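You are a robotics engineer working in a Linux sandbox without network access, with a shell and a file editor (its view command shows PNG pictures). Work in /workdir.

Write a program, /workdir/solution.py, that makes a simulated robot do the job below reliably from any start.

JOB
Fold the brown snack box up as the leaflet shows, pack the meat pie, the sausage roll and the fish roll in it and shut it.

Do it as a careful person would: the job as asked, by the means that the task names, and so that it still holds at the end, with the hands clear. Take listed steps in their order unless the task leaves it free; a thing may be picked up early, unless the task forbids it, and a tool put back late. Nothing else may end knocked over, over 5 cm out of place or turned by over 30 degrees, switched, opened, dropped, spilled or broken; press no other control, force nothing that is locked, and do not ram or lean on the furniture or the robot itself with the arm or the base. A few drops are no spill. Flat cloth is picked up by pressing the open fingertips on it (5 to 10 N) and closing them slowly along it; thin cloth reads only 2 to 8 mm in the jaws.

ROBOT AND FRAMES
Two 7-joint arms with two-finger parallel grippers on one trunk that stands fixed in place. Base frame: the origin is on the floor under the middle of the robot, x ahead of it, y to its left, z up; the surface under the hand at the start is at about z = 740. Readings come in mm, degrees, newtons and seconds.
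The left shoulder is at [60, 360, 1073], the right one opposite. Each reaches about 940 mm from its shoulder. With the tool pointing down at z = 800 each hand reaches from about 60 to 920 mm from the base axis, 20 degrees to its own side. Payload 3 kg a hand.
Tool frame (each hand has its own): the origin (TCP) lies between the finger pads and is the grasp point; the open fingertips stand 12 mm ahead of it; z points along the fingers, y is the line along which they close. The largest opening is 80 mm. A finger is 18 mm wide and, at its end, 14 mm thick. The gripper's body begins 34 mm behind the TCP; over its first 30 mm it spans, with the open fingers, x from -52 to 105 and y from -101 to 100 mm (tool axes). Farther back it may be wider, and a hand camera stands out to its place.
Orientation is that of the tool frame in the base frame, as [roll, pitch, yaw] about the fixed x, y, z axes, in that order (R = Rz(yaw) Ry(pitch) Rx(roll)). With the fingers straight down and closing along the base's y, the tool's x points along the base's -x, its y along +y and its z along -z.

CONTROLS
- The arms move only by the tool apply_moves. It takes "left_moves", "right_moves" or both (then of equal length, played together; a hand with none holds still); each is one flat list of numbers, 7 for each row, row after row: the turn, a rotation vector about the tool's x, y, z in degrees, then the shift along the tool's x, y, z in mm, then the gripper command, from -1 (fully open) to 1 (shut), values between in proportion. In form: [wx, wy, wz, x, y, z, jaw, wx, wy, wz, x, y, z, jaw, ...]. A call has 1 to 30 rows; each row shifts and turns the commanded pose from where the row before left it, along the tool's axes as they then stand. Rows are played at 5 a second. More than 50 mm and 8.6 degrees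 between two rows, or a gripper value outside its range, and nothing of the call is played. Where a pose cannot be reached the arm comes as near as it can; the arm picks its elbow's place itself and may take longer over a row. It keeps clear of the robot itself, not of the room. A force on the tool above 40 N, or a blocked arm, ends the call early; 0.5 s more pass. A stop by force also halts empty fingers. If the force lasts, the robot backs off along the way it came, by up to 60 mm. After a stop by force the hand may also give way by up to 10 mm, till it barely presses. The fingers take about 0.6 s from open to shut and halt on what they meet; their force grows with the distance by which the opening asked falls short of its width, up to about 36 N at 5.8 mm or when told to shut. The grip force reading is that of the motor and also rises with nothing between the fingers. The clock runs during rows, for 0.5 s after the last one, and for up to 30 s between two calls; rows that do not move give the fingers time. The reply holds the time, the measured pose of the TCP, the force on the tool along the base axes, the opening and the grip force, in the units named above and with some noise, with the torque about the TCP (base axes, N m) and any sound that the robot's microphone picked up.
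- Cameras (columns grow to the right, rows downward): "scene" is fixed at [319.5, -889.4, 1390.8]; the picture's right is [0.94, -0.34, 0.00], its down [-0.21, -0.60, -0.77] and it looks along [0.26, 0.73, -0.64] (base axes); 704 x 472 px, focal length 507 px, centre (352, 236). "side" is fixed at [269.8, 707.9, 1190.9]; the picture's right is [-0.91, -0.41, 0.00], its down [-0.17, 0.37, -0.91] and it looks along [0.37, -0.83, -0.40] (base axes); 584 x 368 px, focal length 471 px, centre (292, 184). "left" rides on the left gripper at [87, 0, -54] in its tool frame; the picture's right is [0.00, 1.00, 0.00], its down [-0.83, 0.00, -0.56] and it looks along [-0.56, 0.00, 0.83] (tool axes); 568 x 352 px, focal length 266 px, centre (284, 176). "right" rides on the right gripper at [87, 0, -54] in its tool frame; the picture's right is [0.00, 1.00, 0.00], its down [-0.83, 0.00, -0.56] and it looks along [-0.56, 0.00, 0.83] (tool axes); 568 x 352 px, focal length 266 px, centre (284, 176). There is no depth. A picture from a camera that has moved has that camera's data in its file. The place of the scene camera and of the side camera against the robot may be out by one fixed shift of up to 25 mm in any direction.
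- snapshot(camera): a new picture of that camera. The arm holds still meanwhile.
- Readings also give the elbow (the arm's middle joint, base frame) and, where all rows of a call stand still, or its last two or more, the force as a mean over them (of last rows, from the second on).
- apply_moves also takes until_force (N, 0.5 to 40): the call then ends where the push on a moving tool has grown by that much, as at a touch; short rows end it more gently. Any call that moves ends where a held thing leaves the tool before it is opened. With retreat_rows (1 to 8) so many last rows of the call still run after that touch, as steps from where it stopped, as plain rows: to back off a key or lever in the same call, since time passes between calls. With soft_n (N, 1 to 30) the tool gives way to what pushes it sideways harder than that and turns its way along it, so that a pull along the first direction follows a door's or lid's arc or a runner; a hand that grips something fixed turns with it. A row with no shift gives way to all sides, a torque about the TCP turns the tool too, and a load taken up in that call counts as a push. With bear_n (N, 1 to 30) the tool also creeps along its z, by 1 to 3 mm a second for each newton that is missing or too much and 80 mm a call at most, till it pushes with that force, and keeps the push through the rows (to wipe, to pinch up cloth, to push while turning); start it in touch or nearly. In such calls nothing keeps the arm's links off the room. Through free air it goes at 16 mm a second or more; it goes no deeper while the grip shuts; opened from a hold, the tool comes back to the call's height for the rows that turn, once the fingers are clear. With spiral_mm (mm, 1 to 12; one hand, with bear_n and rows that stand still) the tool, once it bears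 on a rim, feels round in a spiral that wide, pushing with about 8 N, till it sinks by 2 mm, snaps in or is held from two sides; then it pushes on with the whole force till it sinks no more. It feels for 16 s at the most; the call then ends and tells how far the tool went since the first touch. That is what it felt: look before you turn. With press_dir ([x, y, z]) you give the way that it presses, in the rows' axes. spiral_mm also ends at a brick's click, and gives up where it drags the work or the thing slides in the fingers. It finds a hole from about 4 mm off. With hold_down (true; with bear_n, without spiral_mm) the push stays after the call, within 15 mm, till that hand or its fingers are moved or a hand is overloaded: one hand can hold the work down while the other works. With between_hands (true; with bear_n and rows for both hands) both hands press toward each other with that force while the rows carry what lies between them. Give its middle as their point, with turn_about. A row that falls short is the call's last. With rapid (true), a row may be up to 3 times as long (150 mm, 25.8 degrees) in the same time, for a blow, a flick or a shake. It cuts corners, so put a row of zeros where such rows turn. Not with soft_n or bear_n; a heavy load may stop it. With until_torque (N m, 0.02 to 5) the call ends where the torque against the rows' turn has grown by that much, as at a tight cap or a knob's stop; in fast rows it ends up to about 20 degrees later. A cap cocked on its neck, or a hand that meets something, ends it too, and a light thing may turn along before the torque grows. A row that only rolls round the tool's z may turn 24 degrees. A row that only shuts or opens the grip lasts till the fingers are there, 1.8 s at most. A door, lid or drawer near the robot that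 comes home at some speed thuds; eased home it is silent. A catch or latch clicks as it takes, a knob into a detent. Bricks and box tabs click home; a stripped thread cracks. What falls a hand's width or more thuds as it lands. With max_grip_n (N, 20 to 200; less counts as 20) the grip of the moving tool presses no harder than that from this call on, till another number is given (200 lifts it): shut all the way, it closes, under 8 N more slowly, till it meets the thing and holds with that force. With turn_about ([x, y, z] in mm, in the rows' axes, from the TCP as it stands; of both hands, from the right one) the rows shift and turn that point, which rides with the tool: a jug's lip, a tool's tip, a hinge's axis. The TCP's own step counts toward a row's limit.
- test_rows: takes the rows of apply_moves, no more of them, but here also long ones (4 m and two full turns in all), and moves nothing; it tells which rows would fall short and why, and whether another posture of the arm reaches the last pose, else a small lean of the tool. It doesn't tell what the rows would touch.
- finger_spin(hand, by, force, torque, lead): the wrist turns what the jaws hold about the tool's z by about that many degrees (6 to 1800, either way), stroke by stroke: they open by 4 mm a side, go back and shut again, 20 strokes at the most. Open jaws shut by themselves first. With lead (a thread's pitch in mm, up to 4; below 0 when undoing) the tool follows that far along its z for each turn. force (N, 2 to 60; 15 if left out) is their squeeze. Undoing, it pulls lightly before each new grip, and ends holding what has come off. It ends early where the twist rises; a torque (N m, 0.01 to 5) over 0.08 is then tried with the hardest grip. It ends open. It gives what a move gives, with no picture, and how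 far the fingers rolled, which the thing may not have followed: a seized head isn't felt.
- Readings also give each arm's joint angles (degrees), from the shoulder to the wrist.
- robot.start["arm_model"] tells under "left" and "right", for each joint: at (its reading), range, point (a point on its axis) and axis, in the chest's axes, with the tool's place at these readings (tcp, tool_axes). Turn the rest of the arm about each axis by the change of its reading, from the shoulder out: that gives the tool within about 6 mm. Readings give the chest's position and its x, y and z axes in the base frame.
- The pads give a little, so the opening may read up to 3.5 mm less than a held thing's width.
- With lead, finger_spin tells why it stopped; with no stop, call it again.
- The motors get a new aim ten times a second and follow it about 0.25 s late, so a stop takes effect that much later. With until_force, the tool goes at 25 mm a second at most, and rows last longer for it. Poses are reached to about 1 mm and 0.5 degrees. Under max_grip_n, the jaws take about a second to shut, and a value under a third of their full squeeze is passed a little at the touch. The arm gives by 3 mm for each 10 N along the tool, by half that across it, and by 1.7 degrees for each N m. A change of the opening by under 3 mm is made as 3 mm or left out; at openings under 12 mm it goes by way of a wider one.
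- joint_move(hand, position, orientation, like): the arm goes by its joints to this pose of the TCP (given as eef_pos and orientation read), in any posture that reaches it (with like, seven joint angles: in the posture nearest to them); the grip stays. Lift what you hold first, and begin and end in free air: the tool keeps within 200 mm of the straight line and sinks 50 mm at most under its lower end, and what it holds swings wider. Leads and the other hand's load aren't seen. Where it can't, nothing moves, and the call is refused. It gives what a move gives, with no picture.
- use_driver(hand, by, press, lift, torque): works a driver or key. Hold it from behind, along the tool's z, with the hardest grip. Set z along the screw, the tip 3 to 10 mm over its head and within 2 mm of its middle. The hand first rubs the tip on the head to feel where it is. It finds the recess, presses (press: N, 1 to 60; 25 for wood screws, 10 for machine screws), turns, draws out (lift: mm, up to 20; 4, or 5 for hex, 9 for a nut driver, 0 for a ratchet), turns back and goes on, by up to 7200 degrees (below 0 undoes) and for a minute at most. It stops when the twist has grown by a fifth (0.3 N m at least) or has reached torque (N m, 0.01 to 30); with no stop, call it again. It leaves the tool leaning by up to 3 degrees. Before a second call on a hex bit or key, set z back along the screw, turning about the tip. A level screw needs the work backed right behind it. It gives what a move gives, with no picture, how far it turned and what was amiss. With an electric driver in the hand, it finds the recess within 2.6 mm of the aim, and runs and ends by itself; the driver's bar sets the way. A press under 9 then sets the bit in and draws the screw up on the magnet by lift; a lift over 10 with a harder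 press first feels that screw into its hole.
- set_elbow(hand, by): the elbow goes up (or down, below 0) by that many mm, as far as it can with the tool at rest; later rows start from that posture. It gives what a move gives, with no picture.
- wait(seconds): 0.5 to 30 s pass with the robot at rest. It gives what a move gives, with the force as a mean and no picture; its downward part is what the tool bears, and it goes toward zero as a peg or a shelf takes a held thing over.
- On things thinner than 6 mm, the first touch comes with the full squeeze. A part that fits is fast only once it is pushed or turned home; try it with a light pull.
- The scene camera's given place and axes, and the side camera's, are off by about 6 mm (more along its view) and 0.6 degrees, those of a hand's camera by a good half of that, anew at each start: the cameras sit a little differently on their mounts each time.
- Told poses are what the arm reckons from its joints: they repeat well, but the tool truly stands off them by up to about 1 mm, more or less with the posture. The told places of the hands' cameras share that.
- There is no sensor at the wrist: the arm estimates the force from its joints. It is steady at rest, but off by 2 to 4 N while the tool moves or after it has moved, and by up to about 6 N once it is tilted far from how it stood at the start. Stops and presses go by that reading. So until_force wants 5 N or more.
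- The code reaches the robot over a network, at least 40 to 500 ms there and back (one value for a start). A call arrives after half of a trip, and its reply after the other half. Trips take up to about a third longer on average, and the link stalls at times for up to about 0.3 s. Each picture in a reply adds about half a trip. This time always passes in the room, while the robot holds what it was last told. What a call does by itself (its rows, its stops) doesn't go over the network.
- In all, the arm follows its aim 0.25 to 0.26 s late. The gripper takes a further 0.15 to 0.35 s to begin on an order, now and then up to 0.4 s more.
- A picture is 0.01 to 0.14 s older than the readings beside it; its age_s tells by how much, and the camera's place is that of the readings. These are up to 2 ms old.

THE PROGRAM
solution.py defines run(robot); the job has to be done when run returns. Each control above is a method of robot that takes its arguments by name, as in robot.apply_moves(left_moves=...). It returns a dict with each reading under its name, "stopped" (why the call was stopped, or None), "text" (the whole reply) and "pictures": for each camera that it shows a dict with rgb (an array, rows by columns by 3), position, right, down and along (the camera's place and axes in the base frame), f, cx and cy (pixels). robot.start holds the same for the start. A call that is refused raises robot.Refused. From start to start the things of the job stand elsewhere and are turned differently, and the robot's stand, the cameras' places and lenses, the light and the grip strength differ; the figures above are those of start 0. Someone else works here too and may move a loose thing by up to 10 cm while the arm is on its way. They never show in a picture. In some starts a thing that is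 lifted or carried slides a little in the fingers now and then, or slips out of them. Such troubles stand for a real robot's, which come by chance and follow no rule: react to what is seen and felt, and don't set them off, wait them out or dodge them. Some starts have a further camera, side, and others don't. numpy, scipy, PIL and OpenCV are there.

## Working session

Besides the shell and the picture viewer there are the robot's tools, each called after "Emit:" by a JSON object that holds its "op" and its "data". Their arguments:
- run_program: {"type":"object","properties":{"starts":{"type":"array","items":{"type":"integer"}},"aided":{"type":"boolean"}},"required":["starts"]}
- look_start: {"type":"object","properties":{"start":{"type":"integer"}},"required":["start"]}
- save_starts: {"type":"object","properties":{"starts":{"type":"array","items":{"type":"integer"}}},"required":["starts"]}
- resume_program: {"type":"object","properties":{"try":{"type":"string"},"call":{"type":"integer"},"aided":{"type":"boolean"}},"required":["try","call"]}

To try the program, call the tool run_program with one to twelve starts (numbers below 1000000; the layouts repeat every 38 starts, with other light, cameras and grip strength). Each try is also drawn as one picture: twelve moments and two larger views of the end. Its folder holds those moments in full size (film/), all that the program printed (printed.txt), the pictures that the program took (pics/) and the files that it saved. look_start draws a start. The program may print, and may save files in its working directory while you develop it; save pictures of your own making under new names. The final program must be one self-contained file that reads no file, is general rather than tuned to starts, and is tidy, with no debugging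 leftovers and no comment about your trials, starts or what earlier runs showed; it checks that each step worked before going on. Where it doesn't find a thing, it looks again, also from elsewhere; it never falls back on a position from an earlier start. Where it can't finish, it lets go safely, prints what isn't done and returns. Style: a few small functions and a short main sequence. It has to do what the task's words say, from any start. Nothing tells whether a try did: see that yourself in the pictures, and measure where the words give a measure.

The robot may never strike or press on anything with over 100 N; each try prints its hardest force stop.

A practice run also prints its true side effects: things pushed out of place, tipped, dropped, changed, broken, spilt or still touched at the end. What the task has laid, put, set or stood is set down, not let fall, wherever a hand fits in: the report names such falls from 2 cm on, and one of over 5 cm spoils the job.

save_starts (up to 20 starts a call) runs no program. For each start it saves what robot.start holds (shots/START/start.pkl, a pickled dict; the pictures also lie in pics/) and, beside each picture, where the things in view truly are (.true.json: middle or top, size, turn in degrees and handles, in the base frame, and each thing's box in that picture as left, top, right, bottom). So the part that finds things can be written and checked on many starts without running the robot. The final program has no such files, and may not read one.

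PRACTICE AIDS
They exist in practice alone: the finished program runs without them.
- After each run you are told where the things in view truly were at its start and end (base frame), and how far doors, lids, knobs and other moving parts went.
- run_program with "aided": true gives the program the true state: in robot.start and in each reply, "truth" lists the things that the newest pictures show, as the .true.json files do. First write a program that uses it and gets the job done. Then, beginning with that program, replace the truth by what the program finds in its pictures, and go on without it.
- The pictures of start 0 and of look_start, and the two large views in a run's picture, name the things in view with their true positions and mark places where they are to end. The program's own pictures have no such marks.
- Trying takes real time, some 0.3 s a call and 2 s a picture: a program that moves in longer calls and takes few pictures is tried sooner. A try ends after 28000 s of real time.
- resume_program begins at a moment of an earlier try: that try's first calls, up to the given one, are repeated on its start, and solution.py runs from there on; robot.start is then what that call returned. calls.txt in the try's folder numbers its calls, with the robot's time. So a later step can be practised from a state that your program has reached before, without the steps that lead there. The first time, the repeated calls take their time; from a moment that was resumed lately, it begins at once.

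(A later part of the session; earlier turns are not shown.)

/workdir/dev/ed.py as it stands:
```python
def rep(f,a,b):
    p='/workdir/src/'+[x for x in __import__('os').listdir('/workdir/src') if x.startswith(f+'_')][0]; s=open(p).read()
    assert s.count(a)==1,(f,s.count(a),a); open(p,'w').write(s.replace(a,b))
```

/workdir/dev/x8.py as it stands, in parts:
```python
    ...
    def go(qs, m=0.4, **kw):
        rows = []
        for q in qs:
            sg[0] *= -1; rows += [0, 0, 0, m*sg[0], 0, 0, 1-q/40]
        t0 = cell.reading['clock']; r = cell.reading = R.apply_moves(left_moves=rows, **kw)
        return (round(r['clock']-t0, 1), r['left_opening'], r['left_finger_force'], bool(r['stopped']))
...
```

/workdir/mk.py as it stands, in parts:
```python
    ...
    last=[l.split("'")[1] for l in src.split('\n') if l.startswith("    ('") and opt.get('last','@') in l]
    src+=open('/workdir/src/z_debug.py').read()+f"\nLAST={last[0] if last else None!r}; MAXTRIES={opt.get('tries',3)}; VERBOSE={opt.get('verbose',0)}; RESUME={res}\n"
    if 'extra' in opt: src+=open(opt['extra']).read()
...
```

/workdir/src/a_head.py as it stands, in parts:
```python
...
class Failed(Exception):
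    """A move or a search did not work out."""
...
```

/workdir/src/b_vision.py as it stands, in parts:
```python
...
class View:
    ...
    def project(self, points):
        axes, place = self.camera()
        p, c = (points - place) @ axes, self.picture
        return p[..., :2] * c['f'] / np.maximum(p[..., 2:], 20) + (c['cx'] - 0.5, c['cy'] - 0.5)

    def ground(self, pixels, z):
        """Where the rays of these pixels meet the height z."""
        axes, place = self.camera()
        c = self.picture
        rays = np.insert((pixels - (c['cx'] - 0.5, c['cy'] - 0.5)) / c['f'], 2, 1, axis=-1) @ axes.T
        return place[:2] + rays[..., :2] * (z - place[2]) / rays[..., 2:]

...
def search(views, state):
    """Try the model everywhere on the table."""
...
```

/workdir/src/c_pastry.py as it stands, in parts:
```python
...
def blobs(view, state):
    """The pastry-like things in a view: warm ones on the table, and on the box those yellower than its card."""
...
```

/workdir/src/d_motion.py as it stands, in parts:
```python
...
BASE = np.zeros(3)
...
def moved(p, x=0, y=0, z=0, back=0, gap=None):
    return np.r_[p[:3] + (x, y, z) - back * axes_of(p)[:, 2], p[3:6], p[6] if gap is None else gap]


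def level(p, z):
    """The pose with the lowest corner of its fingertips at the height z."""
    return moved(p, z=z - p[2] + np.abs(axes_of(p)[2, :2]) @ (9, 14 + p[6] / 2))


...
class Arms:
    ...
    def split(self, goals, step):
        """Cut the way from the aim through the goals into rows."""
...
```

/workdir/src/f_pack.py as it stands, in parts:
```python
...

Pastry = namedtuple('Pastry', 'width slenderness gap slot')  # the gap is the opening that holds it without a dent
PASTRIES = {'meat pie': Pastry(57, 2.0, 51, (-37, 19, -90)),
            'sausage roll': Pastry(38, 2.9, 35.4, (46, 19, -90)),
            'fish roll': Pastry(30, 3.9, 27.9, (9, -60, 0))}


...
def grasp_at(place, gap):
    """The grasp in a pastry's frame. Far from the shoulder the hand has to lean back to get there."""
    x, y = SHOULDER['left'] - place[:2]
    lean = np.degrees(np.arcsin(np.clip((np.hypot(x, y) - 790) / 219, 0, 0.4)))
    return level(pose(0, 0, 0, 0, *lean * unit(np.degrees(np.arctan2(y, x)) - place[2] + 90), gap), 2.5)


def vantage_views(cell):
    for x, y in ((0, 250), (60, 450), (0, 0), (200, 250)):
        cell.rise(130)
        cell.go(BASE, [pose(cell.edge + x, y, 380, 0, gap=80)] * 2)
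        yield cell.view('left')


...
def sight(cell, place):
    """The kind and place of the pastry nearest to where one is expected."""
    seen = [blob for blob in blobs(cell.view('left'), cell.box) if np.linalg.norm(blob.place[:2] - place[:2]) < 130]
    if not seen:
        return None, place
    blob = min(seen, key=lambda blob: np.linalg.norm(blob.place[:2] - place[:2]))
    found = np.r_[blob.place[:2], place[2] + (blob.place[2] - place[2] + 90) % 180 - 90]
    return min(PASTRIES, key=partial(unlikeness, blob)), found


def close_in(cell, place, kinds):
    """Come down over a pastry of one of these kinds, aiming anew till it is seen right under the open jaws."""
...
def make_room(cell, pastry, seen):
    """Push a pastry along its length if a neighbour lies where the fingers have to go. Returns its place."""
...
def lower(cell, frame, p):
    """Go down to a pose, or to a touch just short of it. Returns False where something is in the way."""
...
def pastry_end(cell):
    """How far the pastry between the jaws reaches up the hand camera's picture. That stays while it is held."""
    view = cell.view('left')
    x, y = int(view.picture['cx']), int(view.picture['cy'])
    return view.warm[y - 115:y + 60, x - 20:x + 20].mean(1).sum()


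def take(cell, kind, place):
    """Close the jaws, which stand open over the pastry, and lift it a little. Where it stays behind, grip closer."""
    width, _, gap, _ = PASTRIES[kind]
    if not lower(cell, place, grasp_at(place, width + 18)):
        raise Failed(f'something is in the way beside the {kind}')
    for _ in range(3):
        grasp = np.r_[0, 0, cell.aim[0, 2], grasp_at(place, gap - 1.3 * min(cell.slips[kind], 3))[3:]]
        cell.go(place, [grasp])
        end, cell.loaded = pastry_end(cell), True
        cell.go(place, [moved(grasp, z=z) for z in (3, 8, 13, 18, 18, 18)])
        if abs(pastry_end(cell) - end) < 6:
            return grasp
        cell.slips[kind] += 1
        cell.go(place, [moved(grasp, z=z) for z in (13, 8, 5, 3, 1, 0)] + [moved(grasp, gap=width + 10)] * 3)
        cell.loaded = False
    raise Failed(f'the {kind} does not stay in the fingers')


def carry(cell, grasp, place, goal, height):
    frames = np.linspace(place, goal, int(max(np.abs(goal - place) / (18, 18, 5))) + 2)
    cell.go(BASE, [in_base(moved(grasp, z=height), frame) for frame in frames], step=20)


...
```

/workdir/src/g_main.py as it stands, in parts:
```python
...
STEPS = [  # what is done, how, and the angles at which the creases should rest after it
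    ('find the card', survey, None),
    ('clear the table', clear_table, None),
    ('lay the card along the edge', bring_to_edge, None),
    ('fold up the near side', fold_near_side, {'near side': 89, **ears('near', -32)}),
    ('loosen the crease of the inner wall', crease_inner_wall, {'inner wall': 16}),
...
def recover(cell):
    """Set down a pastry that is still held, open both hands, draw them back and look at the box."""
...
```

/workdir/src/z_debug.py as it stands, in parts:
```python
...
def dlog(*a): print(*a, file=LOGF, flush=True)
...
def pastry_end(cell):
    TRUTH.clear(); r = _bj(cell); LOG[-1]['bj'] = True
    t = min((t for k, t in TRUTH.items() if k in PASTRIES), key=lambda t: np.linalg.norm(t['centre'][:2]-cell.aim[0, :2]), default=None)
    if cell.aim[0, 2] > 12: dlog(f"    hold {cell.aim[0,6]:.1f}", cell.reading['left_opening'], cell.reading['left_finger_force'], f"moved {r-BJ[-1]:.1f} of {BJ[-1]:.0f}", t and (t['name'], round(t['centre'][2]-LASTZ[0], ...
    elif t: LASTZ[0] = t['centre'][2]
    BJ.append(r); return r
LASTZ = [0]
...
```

```bash
cd /workdir; cat src/z_debug.py; cat dev/x5.py; cat dev/x9.py; cat dev/grips.py; cat src/c_pastry.py; cat src/a_head.py
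```

```text
# ================= DEBUG
import pickle, time
np.set_printoptions(precision=1, suppress=True, linewidth=170)
TN = {'near side': 'right side', 'far side': 'left side', 'front wall': 'front wall', 'back wall': 'back wall', 'lid': 'lid', 'flap': 'lid flap',
      'near wing': 'right lid wing', 'far wing': 'left lid wing', 'near front ear': 'right front ear', 'far front ear': 'left front ear',
      'near back ear': 'right back ear', 'far back ear': 'left back ear'}
LOG = []; TRUTH = {}; LOGF = open('log.txt', 'w')
def dlog(*a): print(*a, file=LOGF, flush=True)
def trueframe(T):
    if 'brown snack box' not in T: return None
    A = [(0, 0)]; B = [T['brown snack box']['centre'][:2]]
    for k, v in {'back wall': (0, -96.5), 'front wall': (0, 96.5), 'right side': (-91.5, 0), 'left side': (91.5, 0)}.items():
        if k in T: A.append(v); B.append(T[k]['pivot'][:2])
    A = np.array(A, float); B = np.array(B, float); a = A-A.mean(0); b = B-B.mean(0)
    th = np.degrees(np.arctan2((a[:, 0]*b[:, 1]-a[:, 1]*b[:, 0]).sum(), (a*b).sum())) if len(A) > 1 else T['brown snack box']['yaw'] % 360-180
    return np.r_[B.mean(0)-turn(z=th)[:2, :2] @ A.mean(0), th]
def _view(self, hand):
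    r = self.robot.snapshot(camera=hand); T = {t['name'].replace('brown snack box ', ''): t for t in r.get('truth') or []}
    TRUTH.update(T); LOG.append(dict(hand=hand, picture=r['pictures'][hand], truth=T, box=self.box.copy(), mount=self.mounts[hand].copy(), clock=self.reading['clock'], step=STEP[0], aim=self.aim.copy()))
    return View(hand, r['pictures'][hand], self.mounts[hand])
Cell.view = _view
def report(cell, tag):
    tf = trueframe(TRUTH); o = []
    for c in CREASES:
        t = TRUTH.get(TN.get(c), {}).get('now')
        if c == 'inner wall' and 'wall top' in TRUTH and c in TRUTH: t = TRUTH['wall top']['now']+TRUTH[c]['now']
        if abs(cell.angle(c)) > 2 or abs(t or 0) > 2: o.append(''.join(w[0] for w in c.split())+('l' if c in ('flap', 'front wall') else '')+f'={cell.angle(c):.0f}/'+(f'{t:.0f}' if t is not None else '?'))
    dlog(f"  [{cell.reading['clock']:.0f}] {tag} {cell.box[:3]} err {cell.box[:3]-tf if tf is not None else None} n={SUP[0]}", *o, 'q3', *(int(cell.reading[h+'_joint angles'][2]) for h in HANDS))
SUP = [0]; STEP = ['']; _fe = fit_edges
def fit_edges(*a):
    r = _fe(*a); SUP[0] = r[1]; return r
_look = Cell.look
def look(self, expected=None):
    TRUTH.clear(); _look(self, expected); report(self, 'look')
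Cell.look = look
_play = Arms.play; NC = [0]
def play(self, path, **guard):
    s = _play(self, path, **guard); r = self.reading
    extra = [l for l in r['text'].split('\n') if not l.startswith(('clock', 'left_', 'right_', 'chest', 'stops so')) and 'joints allow' not in l]
    e = (self.measured()-path[-1])[:, :3]; I = lambda v: ','.join(str(int(round(x))) for x in v); B = self.box[:3]
    loc = lambda p: in_base(moved(p, *-B[:2]), (0, 0, -B[2]))
    if extra or np.abs(e).max() > 7.5 or VERBOSE: dlog(f"    [{r['clock']:.1f}]", *(f"{h[0].upper()} {I(loc(path[-1][k]))} e {I(e[k])} F {I(r[h+'_force'])} {r[h+'_opening']}/{r[h+'_finger_force']:.0f} q {I(np.array(r[h+'_joint angles'])[[0,2,4,6]])} |" for k, h in enumerate(HANDS)), *extra)
    return s
Arms.play = play
_sight = sight
def sight(cell, place):
    TRUTH.clear(); k, p = _sight(cell, place); t = TRUTH.get(k)
    dlog(f"  [{cell.reading['clock']:.0f}] sight z={cell.aim[0,2]:.0f} {k} {p} off {offset(place, p)}", t and f"err {placed(p[:2]-t['centre'][:2], (0,0,-cell.aim[0,3]))} {(p[2]-t['yaw']+90)%180-90:.0f}")
    return k, p
_bj = pastry_end; BJ = []
def pastry_end(cell):
    TRUTH.clear(); r = _bj(cell); LOG[-1]['bj'] = True
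    t = min((t for k, t in TRUTH.items() if k in PASTRIES), key=lambda t: np.linalg.norm(t['centre'][:2]-cell.aim[0, :2]), default=None)
    if cell.aim[0, 2] > 12: dlog(f"    hold {cell.aim[0,6]:.1f}", cell.reading['left_opening'], cell.reading['left_finger_force'], f"moved {r-BJ[-1]:.1f} of {BJ[-1]:.0f}", t and (t['name'], round(t['centre'][2]-LASTZ[0], 1)))
    elif t: LASTZ[0] = t['centre'][2]
    BJ.append(r); return r
LASTZ = [0]
_attempt = attempt
def attempt(cell, name, action, expected):
    STEP[0] = name; dlog(f"[{cell.reading['clock']:.0f}] {name}")
    def once(c):
        TRIES[0] += 1
        if TRIES[0] > MAXTRIES: raise SystemExit
        try: action(c)
        except (Failed, c.robot.Refused) as e: dlog('  FAILED', e); raise
    TRIES = [0]
    ok = _attempt(cell, name, once, expected)
    if action is survey: report(cell, 'survey'); dlog('  edge', cell.edge, cell.mounts)
    STATES.append((name, cell.reading['clock'], cell.box.copy(), cell.edge, {h: m.copy() for h, m in cell.mounts.items()}, cell.aim.copy()))
    if name == LAST: raise SystemExit
    return ok
def probe(cell, tag, cams=('scene', 'left')):
    T = {}
    for c in cams:
        r = cell.robot.snapshot(camera=c); T.update({t['name'].replace('brown snack box ', ''): t for t in r.get('truth') or []})
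    tf = trueframe(T); r = cell.reading; e = (cell.measured()-cell.aim)[:, :3]
    dlog(f"  [{r['clock']:.0f}] {tag} d={tf-cell.box[:3] if tf is not None else None} z={T.get('brown snack box', {}).get('centre', [0,0,0])[2]}", *(f"{''.join(w[0] for w in k.split())}={t['now']:.0f}" for k, t in T.items() if abs(t.get('now', 0)) > 2),
         'eL', e[0], 'eR', e[1], 'FL', np.array(r['left_force']), 'FR', np.array(r['right_force']), r['left_opening'], 'clicks', cell.clicks)
STATES = []; _run = run
def run(robot):
    try:
        if RESUME:
            cell = Cell(robot); name, _, cell.box, cell.edge, cell.mounts, cell.aim = min(RESUME, key=lambda r: abs(r[1]-robot.start['clock']))
            names = [s[0] for s in STEPS]
            for step in STEPS[names.index(name)+1:]:
                if not attempt(cell, *step): break
        else: _run(robot)
    except SystemExit: pass
    finally: pickle.dump((LOG, STATES), open('log.pkl', 'wb'))
def exp(cell):
    zone = np.float32([(0, -900), (10, -900), (10, -890)])
    for rnd in range(2):
        for kind in PASTRIES:
            try:
                for view in vantage_views(cell):
                    seen = blobs(view, cell.box)
                    if len(seen) >= 3: break
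                for pastry in sorted(seen, key=partial(unlikeness, kind=kind)):
                    found, place = close_in(cell, make_room(cell, pastry, seen), [kind])
                    if found: break
                else: raise Failed('not found '+kind)
                grasp = take(cell, kind, place)
                goal = place+(-90, -60, 25)
                carry(cell, grasp, place, goal, 33); carry(cell, grasp, goal, place, 33); pastry_end(cell)
                if not lower(cell, place, moved(grasp, z=2)): raise Failed('blocked')
                loose, cell.loaded = moved(cell.aim[0], gap=PASTRIES[kind].width + 7), False
                cell.go(BASE, [loose, loose, level(loose, 80)], step=20)
            except Failed as e:
                dlog('  FAILED', e); recover(cell)
    raise SystemExit
STEPS[1] = ('clear the table', exp, None)
PLAN = {'meat pie': [48]*5, 'sausage roll': [32]*4, 'fish roll': [24]*4}
def exp(cell):
    R = cell.robot
    def fmt(r, t0): return f"{r['clock']-t0:.1f}s:{r['left_opening']}/{r['left_finger_force']}"+'!'*bool(r.get('stopped'))
    def go(q):
        t0 = cell.reading['clock']; r = cell.reading = R.apply_moves(left_moves=[0, 0, 0, 0, 0, 0, 1-q/40]); return fmt(r, t0)
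    def wait():
        t0 = cell.reading['clock']; r = cell.reading = R.wait(seconds=0.5); return fmt(r, t0)[5:]
    def both(qs, **kw):
        rows = [v for k, q in enumerate(qs) for v in (0, 0, 0, (-1)**k, 0, 0, 1-q/40)]
        r = cell.reading = R.apply_moves(left_moves=rows, right_moves=rows, **kw); return r
    o = []
    for _ in range(8):
        both([80]*4, max_grip_n=20); r = both([80, 0], max_grip_n=20); o.append(f"{r['left_opening']:.0f},{r['right_opening']:.0f}")
    both([80]*4, max_grip_n=200); r = both([0]*8)
    dlog('AIR', *o, 'shut', r['left_finger_force'], r['right_finger_force'])
    dlog('AIR', *(f"{r['left_opening']},{r['right_opening']}" for q in (70, 41.5, 63.2, 22.7, 50.4, 33.3, 80) for r in [both([q]*6)]))
    cell.aim = cell.measured(); cell.aim[:, 6] = 80
    for kind, orders in PLAN.items():
        for view in vantage_views(cell):
            seen = blobs(view, cell.box)
            if len(seen) >= 3: break
        for pastry in sorted(seen, key=partial(unlikeness, kind=kind)):
            found, place = close_in(cell, make_room(cell, pastry, seen), [kind])
            if found: break
        w = PASTRIES[kind].width
        lower(cell, place, grasp_at(place, w+18))
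        for q in orders:
            dlog('T', kind[:4], q, go(q), wait()); go(w+18); wait()
        cell.aim = cell.measured(); cell.aim[0, 6] = w+18; cell.rise(130)
    raise SystemExit
STEPS[1] = ('clear the table', exp, None)
import glob,re,sys
for d in sorted(sum((glob.glob(f'/workdir/runs/{p}*') for p in sys.argv[1:]),[])):
    o=[];fl='';step='';n=0;card=[]
    for l in open(d+'/log.txt'):
        if l[0]=='[': step=l
        pk='pack' in step or 'clear' in step
        if 'held thing' in l:
            m=re.search(r'(\S+)/(\d+) q',l)
            if pk: fl+=f"!({m[1]}/{m[2]})"
            else: card.append(m[0][:-2])
        if l.startswith('    hold') and pk:
            m=re.match(r'\s+hold (meat pie|sausage roll|fish roll) (\S+) (\S+)',l)
            if m:
                if n%3==0: o.append(f"{m[1][0]}{m[2]}/{m[3]}{fl}"); fl=''
                n+=1
            else:
                t=l.split(); o.append(f"{t[1]}>{t[2]}/{t[3]}{fl}"+('X' if abs(float(t[5]))>6 else '')); fl=''
    print(d.split('/')[-1].replace('start',''),*o,fl,'| card',len(card))


Blob = namedtuple('Blob', 'place width slenderness')  # a place is x, y and the way of the thing's length


def blobs(view, state):
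    """The pastry-like things in a view: warm ones on the table, and on the box those yellower than its card."""
    box = view.cover(outlines(state)) > 0
    yellow = cv2.GaussianBlur(view.rgb[..., 0] - view.rgb[..., 2], (0, 0), 1)
    card = np.median(yellow[box & view.warm]) if (box & view.warm).any() else 0
    near_box = ndimage.binary_dilation(box, iterations=4)
    mask = ndimage.binary_fill_holes(view.warm & np.where(near_box, yellow > 1.45 * card, view.table > 0))
    labels, _ = ndimage.label(ndimage.binary_opening(mask, iterations=2))
    found = []
    for k in np.flatnonzero(np.bincount(labels.ravel())[1:] > 80) + 1:
        blob = labels == k
        ring = ndimage.binary_dilation(blob, iterations=6) & ~ndimage.binary_dilation(blob, iterations=3)
        middle, (length, width), way = cv2.minAreaRect(view.ground(np.argwhere(blob)[:, ::-1], 12).astype(np.float32))
        if width > length:
            length, width, way = width, length, way + 90
        if (view.green | near_box)[ring].mean() > 0.5 and 80 < length < 160 and 20 < width < 85:
            found.append(Blob(np.array([*middle, (way + 135) % 180 - 135]), width, length / width))
    return found
"""Fold the snack box, pack the three pastries in it and shut it.

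Lengths are in mm and angles in degrees; z is the height over the table. Most poses are given in the box's frame:
its origin is the middle of the box's floor, y points to the front wall and x to the side wall far from the robot.
"""
import contextlib
import re
from collections import Counter, namedtuple
from functools import partial

import cv2
import numpy as np
from scipy import ndimage, optimize
from scipy.spatial.transform import Rotation

TABLE = np.array([0, 0, 740.])
SHOULDER = {'left': np.array([60, 360]), 'right': np.array([60, -360])}
HANDS = tuple(SHOULDER)
HALF = 1.35  # half the card's thickness


class Failed(Exception):
    """A move or a search did not work out."""


def turn(x=0., y=0., z=0.):
    return cv2.Rodrigues(np.radians([x, y, z]))[0]


def unit(angle):
    return np.array([np.cos(np.radians(angle)), np.sin(np.radians(angle))])


def placed(points, frame):
    """Points of the plane, given in a frame (x, y, angle), in the base frame."""
    return np.asarray(points) @ turn(z=frame[2])[:2, :2].T + frame[:2]


def blank():
    """The cut card. Each panel has a parent, a crease (a point of it and the way across it) and an outline."""
    def whole(half):
        return half + [(-x, y) for x, y in half[::-1]]
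    panels = {
        'floor': (None, None, whole([(91.5, 96.5), (91.5, -96.6)])),
        'front wall': ('floor', (0, 96.5, 90), whole([(91.5, 96.5), (91.5, 149.5)])),
        'inner wall': ('front wall', (0, 149.5, 90), whole([(88.5, 149.5), (86, 209), (68, 209), (66, 212), (35, 212),
                                                            (33, 209)])),
        'back wall': ('floor', (0, -96.6, -90), whole([(90, -96.6), (90, -149.6)])),
        'lid': ('back wall', (0, -149.6, -90), whole([(87.1, -149.6), (87.1, -332.6)])),
        'flap': ('lid', (0, -332.6, -90), whole([(81, -332.6), (71, -377)]))}
    for name, s in (('near', -1), ('far', 1)):
        side = [(91.5, 93.2), (144.7, 93.2), (144.7, -93.2), (91.5, -93.2)]
        wing = [(87.1, -155), (100, -159), (112.5, -170), (123, -186), (132, -206), (132, -308), (87.1, -325)]
        panels[name + ' side'] = ('floor', (91.5 * s, 0, 90 - 90 * s), np.multiply(side, (s, 1)))
        panels[name + ' wing'] = ('lid', (87.1 * s, 0, 90 - 90 * s), np.multiply(wing, (s, 1)))
        for end, e, tip in (('front', 1, 154.3), ('back', -1, 152.6)):
            ear = [(93.5, 93.2), (93.5, tip), (132, tip), (142.7, tip - 19), (142.7, 93.2)]
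            panels[f'{name} {end} ear'] = (name + ' side', (0, 93.2 * e, 90 * e), np.multiply(ear, (s, e)))
    return panels


PANELS = blank()
CREASES = list(PANELS)[1:]
```

```bash
cd /workdir; ls runs | tail -30; d=$(ls -d runs/104_* | head -1); echo $d; ls $d; head -60 $d/calls.txt; ls start0 start0/pics
```

```text
103_start23
103_start36
103_start9
104_start0
104_start10
104_start11
104_start23
104_start36
104_start5
104_start8
104_start9
105_start0
105_start36
106_start36
106_start5
107_start0
107_start3
107_start36
107_start9
108_start23
108_start36
108_start8
109_start0
109_start10
109_start11
109_start27
109_start36
109_start5
110_start23
110_start36
runs/104_start0
calls.txt
film
film.png
log.pkl
log.txt
pics
printed.txt
solution.py
1 1.3 s apply_moves
2 3.1 s apply_moves
3 4.0 s joint_move
4 4.8 s joint_move
5 4.9 s snapshot
6 5.1 s snapshot
7 7.1 s apply_moves
8 10.5 s apply_moves
9 11.8 s joint_move
10 12.0 s snapshot
11 12.2 s snapshot
12 13.1 s apply_moves
13 18.5 s apply_moves
14 20.1 s joint_move
15 20.2 s snapshot
16 20.4 s snapshot
17 21.3 s apply_moves
18 24.6 s apply_moves
19 25.8 s joint_move
20 25.9 s snapshot
21 26.1 s snapshot
22 28.9 s apply_moves
23 32.1 s apply_moves
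24 32.2 s snapshot
25 35.7 s apply_moves
26 35.8 s snapshot
27 37.3 s apply_moves
28 39.0 s apply_moves
29 39.1 s snapshot
30 41.7 s apply_moves
31 42.9 s apply_moves
32 44.3 s apply_moves
33 44.4 s snapshot
34 46.4 s apply_moves
35 46.5 s snapshot
36 49.6 s apply_moves
37 51.6 s apply_moves
38 52.4 s apply_moves
39 54.6 s apply_moves
40 55.6 s apply_moves
41 58.9 s apply_moves
42 59.0 s snapshot
43 62.6 s apply_moves
44 62.7 s snapshot
45 64.2 s apply_moves
46 65.8 s apply_moves
47 66.0 s snapshot
48 68.5 s apply_moves
49 70.0 s apply_moves
50 70.1 s snapshot
51 72.0 s apply_moves
52 72.1 s snapshot
53 76.9 s apply_moves
54 79.0 s apply_moves
55 81.0 s apply_moves
56 82.0 s apply_moves
57 85.4 s apply_moves
58 85.5 s snapshot
59 91.7 s apply_moves
60 93.0 s apply_moves
start0:
pics

start0/pics:
000_left.json
000_left.png
000_right.json
000_right.png
000_scene.json
000_scene.png
000_side.json
000_side.png
```

```bash
cd /workdir; python dev/grips.py 104 103 102; grep -h -E "sight|hold|^\[|FAILED" runs/104_start0/log.txt | grep -v -E "fold|turn|raise|roll the|tuck" | cut -c1-170 | head -70
```

```text
102_36  | card 0
103_11 51.0>51.3/1.9!(51.1/2) 51.0>51.3/1.5 36.3>36.7/1.3 36.3>36.3/0.8X 28.7>28.9/1.2 28.7>28.9/1.3 51.0>51.5/1.7 51.0>51.5/1.9 36.3>35.3/1.3 36.3>35.3/1.5X 28.7>27.6/1.3 28.7>27.6/1.6  | card 0
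103_23 51.0>49.9/2.3!(49.1/1) 51.0>49.9/2.4 36.3>35.1/1.9 36.3>35.1/1.0 28.7>27.6/1.9 28.7>27.6/1.5 51.0>51.2/0.1!(48.9/4)X 49.8>49.7/1.5!(43.9/11) 49.8>49.7/0.6 36.3>35.1/1.2 36.3>35.4/1.9 28.7>27.3/1.5 28.7>27.3/1.7  | card 0
103_36 51.0>49.9/2.8!(49.9/3) 51.0>49.9/2.4 36.3>36.3/0.9 36.3>36.3/0.6X 28.7>27.6/1.5 28.7>27.6/1.1 51.0>50.4/1.8!(45.1/11) 51.0>50.4/1.6 36.3>36.3/1.5 36.3>36.3/1.1X 28.7>27.6/2.2 28.7>27.4/2.0  | card 0
103_9 51.0>51.6/2.0 51.0>51.6/1.6 36.3>34.8/1.4 36.3>34.8/1.8 28.7>29.1/1.4 28.7>29.1/1.6 51.0>51.3/1.7 51.0>51.3/1.4 36.3>36.3/1.7 36.3>36.3/1.0X 28.7>27.3/1.9 28.7>27.3/1.6  | card 0
104_0 51.0>51.2/1.0!(48.8/4) 35.4>34.6/1.5 51.0>51.2/0.8!(51.2/1)X 49.7>50.2/0.5!(43.2/11)X 48.4>48.5/1.6!(48.5/1)X 47.1>47.2/0.9!(40.6/11) 35.4>35.3/1.6!(35.6/2) 27.9>28.1/1.1  | card 0
104_10 51.0>51.7/2.0 35.4>35.9/1.0!(33.5/3)X 34.1>34.3/1.8 27.9>28.7/1.5  | card 1
104_11 51.0>51.5/1.3!(50.4/25) 51.0>50.9/1.8!(50.9/1) 35.4>35.5/1.4!(35.3/1) 27.9>27.6/1.5!(27.7/2)  | card 0
104_23 51.0>50.2/1.3!(48.9/4) 51.0>51.0/1.4!(44.5/8) 35.4>35.4/1.5!(35.4/1) 27.9>27.0/2.5  | card 1
104_36 35.4>35.4/1.1!(35.4/1) 51.0>50.1/3.0!(49.5/4) 51.0>51.3/1.8!(45.1/10) 35.4>35.4/0.9!(35.6/2) 27.9>26.7/2.8  | card 1
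104_5 27.9>28.1/0.0X 26.6>27.0/0.6X 25.3>25.5/2.1 35.4>34.6/1.8 51.0>51.7/1.8 35.4>35.7/0.0X 34.1>34.6/1.2 34.1>34.6/1.2 25.3>25.5/2.1!(25.5/2)  | card 1
104_8 35.4>35.6/0.9 27.9>28.7/1.5 51.0>51.8/1.9 51.0>51.8/2.1 35.4>36.0/1.7!(30.4/10) 27.9>28.7/1.9  | card 0
104_9 51.0>51.3/1.7 35.4>35.4/1.3!(35.4/1) 27.9>28.5/2.2  | card 1
[0] find the card
[26] clear the table
  [36] sight z=150 meat pie [554.7 152.6 -96.5] off [1.5 3.3 0.3] err [-1.7  0.5] 0
  [39] sight z=42 meat pie [555.4 154.8 -96.9] off [2.2 0.4 0.4] err [-3.9  0.9] 0
    hold 51.0 51.2 1.0 moved 1.7 of 76 ('meat pie', 16.0)
  [63] sight z=150 sausage roll [785.8  63.2 -80.9] off [0.9 0.1 0.1] err [2.1 1.5] 0
  [66] sight z=42 sausage roll [786.6  58.9 -80.9] off [4.3 0.2 0. ] err [6.4 1.6] 0
    hold 35.4 34.6 1.5 moved 0.9 of 100 ('sausage roll', 17.0)
[85] lay the card along the edge
[139] loosen the crease of the inner wall
[643] pack the meat pie
  [653] sight z=150 sausage roll [785.5 395.5 -90.3] off [3.2 0.4 0.1] err [2.5 1.5] -0
  [655] sight z=150 meat pie [737.1 249.5 -91.4] off [2.5 4.8 1. ] err [-1.5  1.1] -0
  [658] sight z=42 meat pie [737.6 251.5 -91.5] off [2.  0.4 0.1] err [-3.5  1.5] -1
    hold 51.0 51.2 0.8 moved 13.6 of 78 ('meat pie', 17.0)
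    hold 49.7 50.2 0.5 moved 14.3 of 80 ('meat pie', 14.0)
    hold 48.4 48.5 1.6 moved -17.9 of 78 ('meat pie', 15.0)
  FAILED the meat pie does not stay in the fingers
  [700] sight z=150 sausage roll [785.7 395.5 -90.2] off [3.6 0.5 0.5] err [2.5 1.6] -0
  [702] sight z=150 meat pie [738.2 249.4 -92. ] off [2.  6.5 2.2] err [-1.4  1.2] 0
  [705] sight z=42 meat pie [701.3 288.6 -92.8] off [38.  38.2  0.8] err [7.2 3.6] 0
  [708] sight z=150 meat pie [699.4 298.2 -92.9] off [9.4 2.4 0.1] err [-2.2  1.2] 0
  [711] sight z=42 meat pie [699.5 300.1 -92.6] off [1.9 0.1 0.4] err [-4.1  1.3] 0
    hold 47.1 47.2 0.9 moved 0.8 of 79 ('meat pie', 18.0)
  [734] sight z=150 meat pie [457.6  -5.5 -89.8] off [2.2 4.5 0.1] err [1.5 0.6] 0
[734] pack the sausage roll
  [743] sight z=150 sausage roll [785.9 395.4 -90.4] off [3.8 0.3 0.3] err [2.6 1.9] -0
  [746] sight z=42 sausage roll [785.6 391.7 -90.3] off [3.8 0.3 0.1] err [6.3 1.7] -0
    hold 35.4 35.3 1.6 moved 0.4 of 101 ('sausage roll', 17.0)
  [774] sight z=150 sausage roll [547.2  -9.3 -90.2] off [6.1 2.1 0.3] err [8.3 0.2] -0
[774] pack the fish roll
  [782] sight z=150 fish roll [588.  277.2  -7. ] off [1.7 0.2 0.1] err [2.9 0.5] 0
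  [785] sight z=42 fish roll [590.6 277.2  -7.3] off [2.7 0.4 0.3] err [5.6 0.9] -0
    hold 27.9 28.1 1.1 moved 1.0 of 124 ('fish roll', 18.0)
  [804] sight z=150 fish roll [509.6 -81.9  -0.4] off [1.4 0.4 0.5] err [3.6 0.1] -0
[808] shut the lid
```

```bash
cd /workdir; grep -h "sight z=1[45]" runs/10[0-9]_*/log.txt | grep err | python -c "
import sys,re,numpy as np,collections
D=collections.defaultdict(list)
for l in sys.stdin:
    m=re.search(r'z=\d+ (\w+ \w+) \[.*off \[(.*?)\] err \[(.*?)\] (\S+)',l)
    if m:
        e=[float(v) for v in m[3].split()]
        if max(map(abs,e))<15: D[m[1]].append(e+[float(m[4])])
for k,v in D.items(): v=np.array(v); print(k,len(v),v.mean(0).round(1),v.std(0).round(1),v.min(0),v.max(0))
"; grep -h "sight z=4" runs/10[0-9]_*/log.txt | grep err | python -c "
import sys,re,numpy as np,collections
D=collections.defaultdict(list)
for l in sys.stdin:
    m=re.search(r'z=\d+ (\w+ \w+) \[.*off \[(.*?)\] err \[(.*?)\] (\S+)',l)
    if m:
        e=[float(v) for v in m[3].split()]
        if max(map(abs,e))<15: D[m[1]].append(e+[float(m[4])])
for k,v in D.items(): v=np.array(v); print(k,len(v),v.mean(0).round(1),v.std(0).round(1),v.min(0),v.max(0))
"; sed -n 1,60p src/b_vision.py
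```

```text
meat pie 59 [-1.3  0.7 -0.1] [1.4 0.8 0.7] [-3.6 -1.8 -2. ] [3.  2.3 1. ]
fish roll 47 [ 2.3  0.4 -0. ] [1.2 0.9 0.5] [-2.  -1.3 -1. ] [3.9 2.3 1. ]
sausage roll 58 [ 3.2  0.4 -0.1] [1.9 1.2 0.4] [ 0.5 -2.5 -1. ] [8.3 2.4 1. ]
fish roll 34 [4.8 0.4 0. ] [1.2 0.9 0.5] [ 0.7 -1.3 -1. ] [6.7 2.2 1. ]
sausage roll 38 [ 6.5  0.7 -0.1] [1.4 1.  0.4] [ 4.1 -1.1 -1. ] [14.2  3.2  1. ]
meat pie 41 [-3.5  0.8 -0.1] [1.9 1.1 0.4] [-6.  -3.6 -1. ] [7.2 3.6 1. ]


# ---------------------------------------------------------------- seeing

class View:
    """A hand camera's picture, sorted into green table and warm-coloured things on it."""

    def __init__(self, hand, picture, mount):
        self.hand, self.picture, self.mount = hand, picture, mount
        self.rgb = picture['rgb'].astype(np.float32)
        smooth = cv2.GaussianBlur(self.rgb, (0, 0), 1)
        red, green, blue = np.moveaxis(smooth / (smooth.sum(2, keepdims=True) + 12), 2, 0)
        self.green = ndimage.binary_opening((green - red > 0.05) & (green - blue > 0.05), iterations=2)
        self.warm = (red - green > 0.03) & (red - blue > 0.11)
        self.table = np.zeros(self.green.shape, np.uint8)
        if self.green.any():
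            cv2.fillConvexPoly(self.table, cv2.convexHull(cv2.findNonZero(self.green.astype(np.uint8))), 1)
        self.votes = (self.warm * self.table - 1. * self.green).astype(np.float32)

    def camera(self):
        axes = np.array([self.picture[k] for k in ('right', 'down', 'along')], float).T
        return axes @ turn(*self.mount[3:]), self.picture['position'] - TABLE + axes @ self.mount[:3]

    def project(self, points):
        axes, place = self.camera()
        p, c = (points - place) @ axes, self.picture
        return p[..., :2] * c['f'] / np.maximum(p[..., 2:], 20) + (c['cx'] - 0.5, c['cy'] - 0.5)

    def ground(self, pixels, z):
        """Where the rays of these pixels meet the height z."""
        axes, place = self.camera()
        c = self.picture
        rays = np.insert((pixels - (c['cx'] - 0.5, c['cy'] - 0.5)) / c['f'], 2, 1, axis=-1) @ axes.T
        return place[:2] + rays[..., :2] * (z - place[2]) / rays[..., 2:]

    def cover(self, outlines):
        mask = np.zeros(self.green.shape, np.uint8)
        for outline in outlines:
            cv2.fillPoly(mask, [np.round(16 * self.project(outline)).astype(np.int32)], 1, shift=4)
        return mask


def sample(image, pixels):
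    return ndimage.map_coordinates(image, [pixels[..., 1], pixels[..., 0]], np.float32, order=1)


def panel_frames(state):
    """Each panel's axes and origin, for a state made of the box's x, y, angle and the angles of its creases."""
    frames = {'floor': (turn(z=state[2]), np.array([state[0], state[1], HALF]))}
    for name, angle in zip(CREASES, state[3:]):
        parent, (x, y, way), _ = PANELS[name]
        axes, origin = frames[parent]
        fold = turn(*unit(way - 90) * angle)
        frames[name] = axes @ fold, origin + axes @ ((x, y, 0) - fold @ (x, y, 0))
    return frames


def outlines(state):
    return [PANELS[name][2] @ axes[:, :2].T + origin for name, (axes, origin) in panel_frames(state).items()]
```

```bash
cd /workdir; cp -r src dev/src_bak_110; cat > /tmp/e1.py <<'EOF'
exec(open('/workdir/dev/ed.py').read())
rep('f', """Pastry = namedtuple('Pastry', 'width slenderness gap slot')  # the gap is the opening that holds it without a dent
PASTRIES = {'meat pie': Pastry(57, 2.0, 51, (-37, 19, -90)),
            'sausage roll': Pastry(38, 2.9, 35.4, (46, 19, -90)),
            'fish roll': Pastry(30, 3.9, 27.9, (9, -60, 0))}
""", """# The rim is the height of the outline seen from above. The gaps are the openings to grip with, the gentlest first.
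Pastry = namedtuple('Pastry', 'width slenderness rim slot gaps')
PASTRIES = {'meat pie': Pastry(57, 2.0, 8.5, (-37, 19, -90), (54, 53, 52, 52, 51, 51, 50)),
            'sausage roll': Pastry(38, 2.9, 19, (46, 19, -90), (37, 37, 36, 36, 35, 35, 35, 35, 34)),
            'fish roll': Pastry(30, 3.9, 17, (9, -60, 0), (29, 29, 29, 28, 28, 28, 28, 27))}
""")
rep('f', """    seen = [blob for blob in blobs(cell.view('left'), cell.box) if np.linalg.norm(blob.place[:2] - place[:2]) < 130]
    if not seen:
        return None, place
    blob = min(seen, key=lambda blob: np.linalg.norm(blob.place[:2] - place[:2]))
    found = np.r_[blob.place[:2], place[2] + (blob.place[2] - place[2] + 90) % 180 - 90]
    return min(PASTRIES, key=partial(unlikeness, blob)), found
""", """    view = cell.view('left')
    seen = [blob for blob in blobs(view, cell.box) if np.linalg.norm(blob.place[:2] - place[:2]) < 130]
    if not seen:
        return None, place
    blob = min(seen, key=lambda blob: np.linalg.norm(blob.place[:2] - place[:2]))
    kind = min(PASTRIES, key=partial(unlikeness, blob))
    middle = view.ground(view.project(np.r_[blob.place[:2], 12]), PASTRIES[kind].rim)
    return kind, np.r_[middle, place[2] + (blob.place[2] - place[2] + 90) % 180 - 90]
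""")
rep('f', """    width, _, gap, _ = PASTRIES[kind]
    if not lower(cell, place, grasp_at(place, width + 18)):
        raise Failed(f'something is in the way beside the {kind}')
    for _ in range(3):
        grasp = np.r_[0, 0, cell.aim[0, 2], grasp_at(place, gap - 1.3 * min(cell.slips[kind], 3))[3:]]
        cell.go(place, [grasp])
        end, cell.loaded = pastry_end(cell), True
        cell.go(place, [moved(grasp, z=z) for z in (3, 8, 13, 18, 18, 18)])
        if abs(pastry_end(cell) - end) < 6:
            return grasp
        cell.slips[kind] += 1
        cell.go(place, [moved(grasp, z=z) for z in (13, 8, 5, 3, 1, 0)] + [moved(grasp, gap=width + 10)] * 3)
""", """    width, *_, gaps = PASTRIES[kind]
    if not lower(cell, place, grasp_at(place, width + 18)):
        raise Failed(f'something is in the way beside the {kind}')
    for _ in range(6):
        gap = gaps[min(cell.slips[kind], len(gaps) - 1)]
        grasp = np.r_[0, 0, cell.aim[0, 2], grasp_at(place, gap)[3:]]
        cell.go(place, [grasp])
        grasp[6] = np.clip(cell.reading['left_opening'], gap - 1.5, gap)
        end, cell.loaded = pastry_end(cell), True
        cell.go(place, [moved(grasp, z=z) for z in (3, 8, 13, *[18] * 12)])
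        if abs(pastry_end(cell) - end) < 3:
            return grasp
        cell.slips[kind] += 1
        cell.go(place, [moved(grasp, z=z) for z in (13, 8, 5, 3, 1, 0)] + [moved(grasp, gap=width + 18)] * 4)
""")
EOF
python /tmp/e1.py
cat > dev/x5.py <<'EOF'
def exp(cell):
    for rnd in range(2):
        for kind in PASTRIES:
            try:
                for view in vantage_views(cell):
                    seen = blobs(view, cell.box)
                    if len(seen) >= 3: break
                for pastry in sorted(seen, key=partial(unlikeness, kind=kind)):
                    found, place = close_in(cell, make_room(cell, pastry, seen), [kind])
                    if found: break
                else: raise Failed('not found '+kind)
                grasp = take(cell, kind, place)
                goal = place+(-90, -60, 25)
                carry(cell, grasp, place, goal, 33); cell.go(goal, [moved(grasp, z=33)]*15); carry(cell, grasp, goal, place, 33); dlog('    END'); pastry_end(cell)
                if not lower(cell, place, moved(grasp, z=2)): raise Failed('blocked')
                loose, cell.loaded = moved(cell.aim[0], gap=PASTRIES[kind].width + 7), False
                cell.go(BASE, [loose, loose, level(loose, 80)], step=20)
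            except Failed as e:
                dlog('  FAILED', e); recover(cell)
    raise SystemExit
STEPS[1] = ('clear the table', exp, None)
EOF
cat > /tmp/e2.py <<'EOF'
s=open('/workdir/src/z_debug.py').read()
s=s.replace("""    elif t: LASTZ[0] = t['centre'][2]
""","""    else:
        dlog(f"    shut {cell.aim[0,6]:.0f}", cell.reading['left_opening'], cell.reading['left_finger_force'])
        if t: LASTZ[0] = t['centre'][2]
""")
open('/workdir/src/z_debug.py','w').write(s)
EOF
python /tmp/e2.py
cat > dev/grips.py <<'EOF'
import glob,re,sys
for d in sorted(sum((glob.glob(f'/workdir/runs/{p}*') for p in sys.argv[1:]),[])):
    o=[];fl='';step='';end=False
    for l in open(d+'/log.txt'):
        if l[0]=='[': step=l
        if not ('pack' in step or 'clear' in step): continue
        t=l.split()
        if 'held thing' in l: fl+='!'
        if 'FAILED' in l: o.append('FAILED')
        if l.startswith('    END'): end=True
        if l.startswith('    shut'): o.append(f"{fl}{t[1]}>{t[2]}"); fl=''
        if l.startswith('    hold'):
            if end: o[-1]+=f"[{float(t[5]):.0f}]{fl} |"; end=False
            else: o[-1]+=f"{fl}({t[2] if abs(float(t[2])-float(o[-1].split('>')[1]))>0.6 else ''}{'X' if abs(float(t[5]))>=3 else ''}{float(t[5]):+.0f})"
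            fl=''
    print(d.split('/')[-1].replace('start',''),*o,fl)
EOF
python mk.py extra=dev/x5.py
```

```text
1255 lines
```

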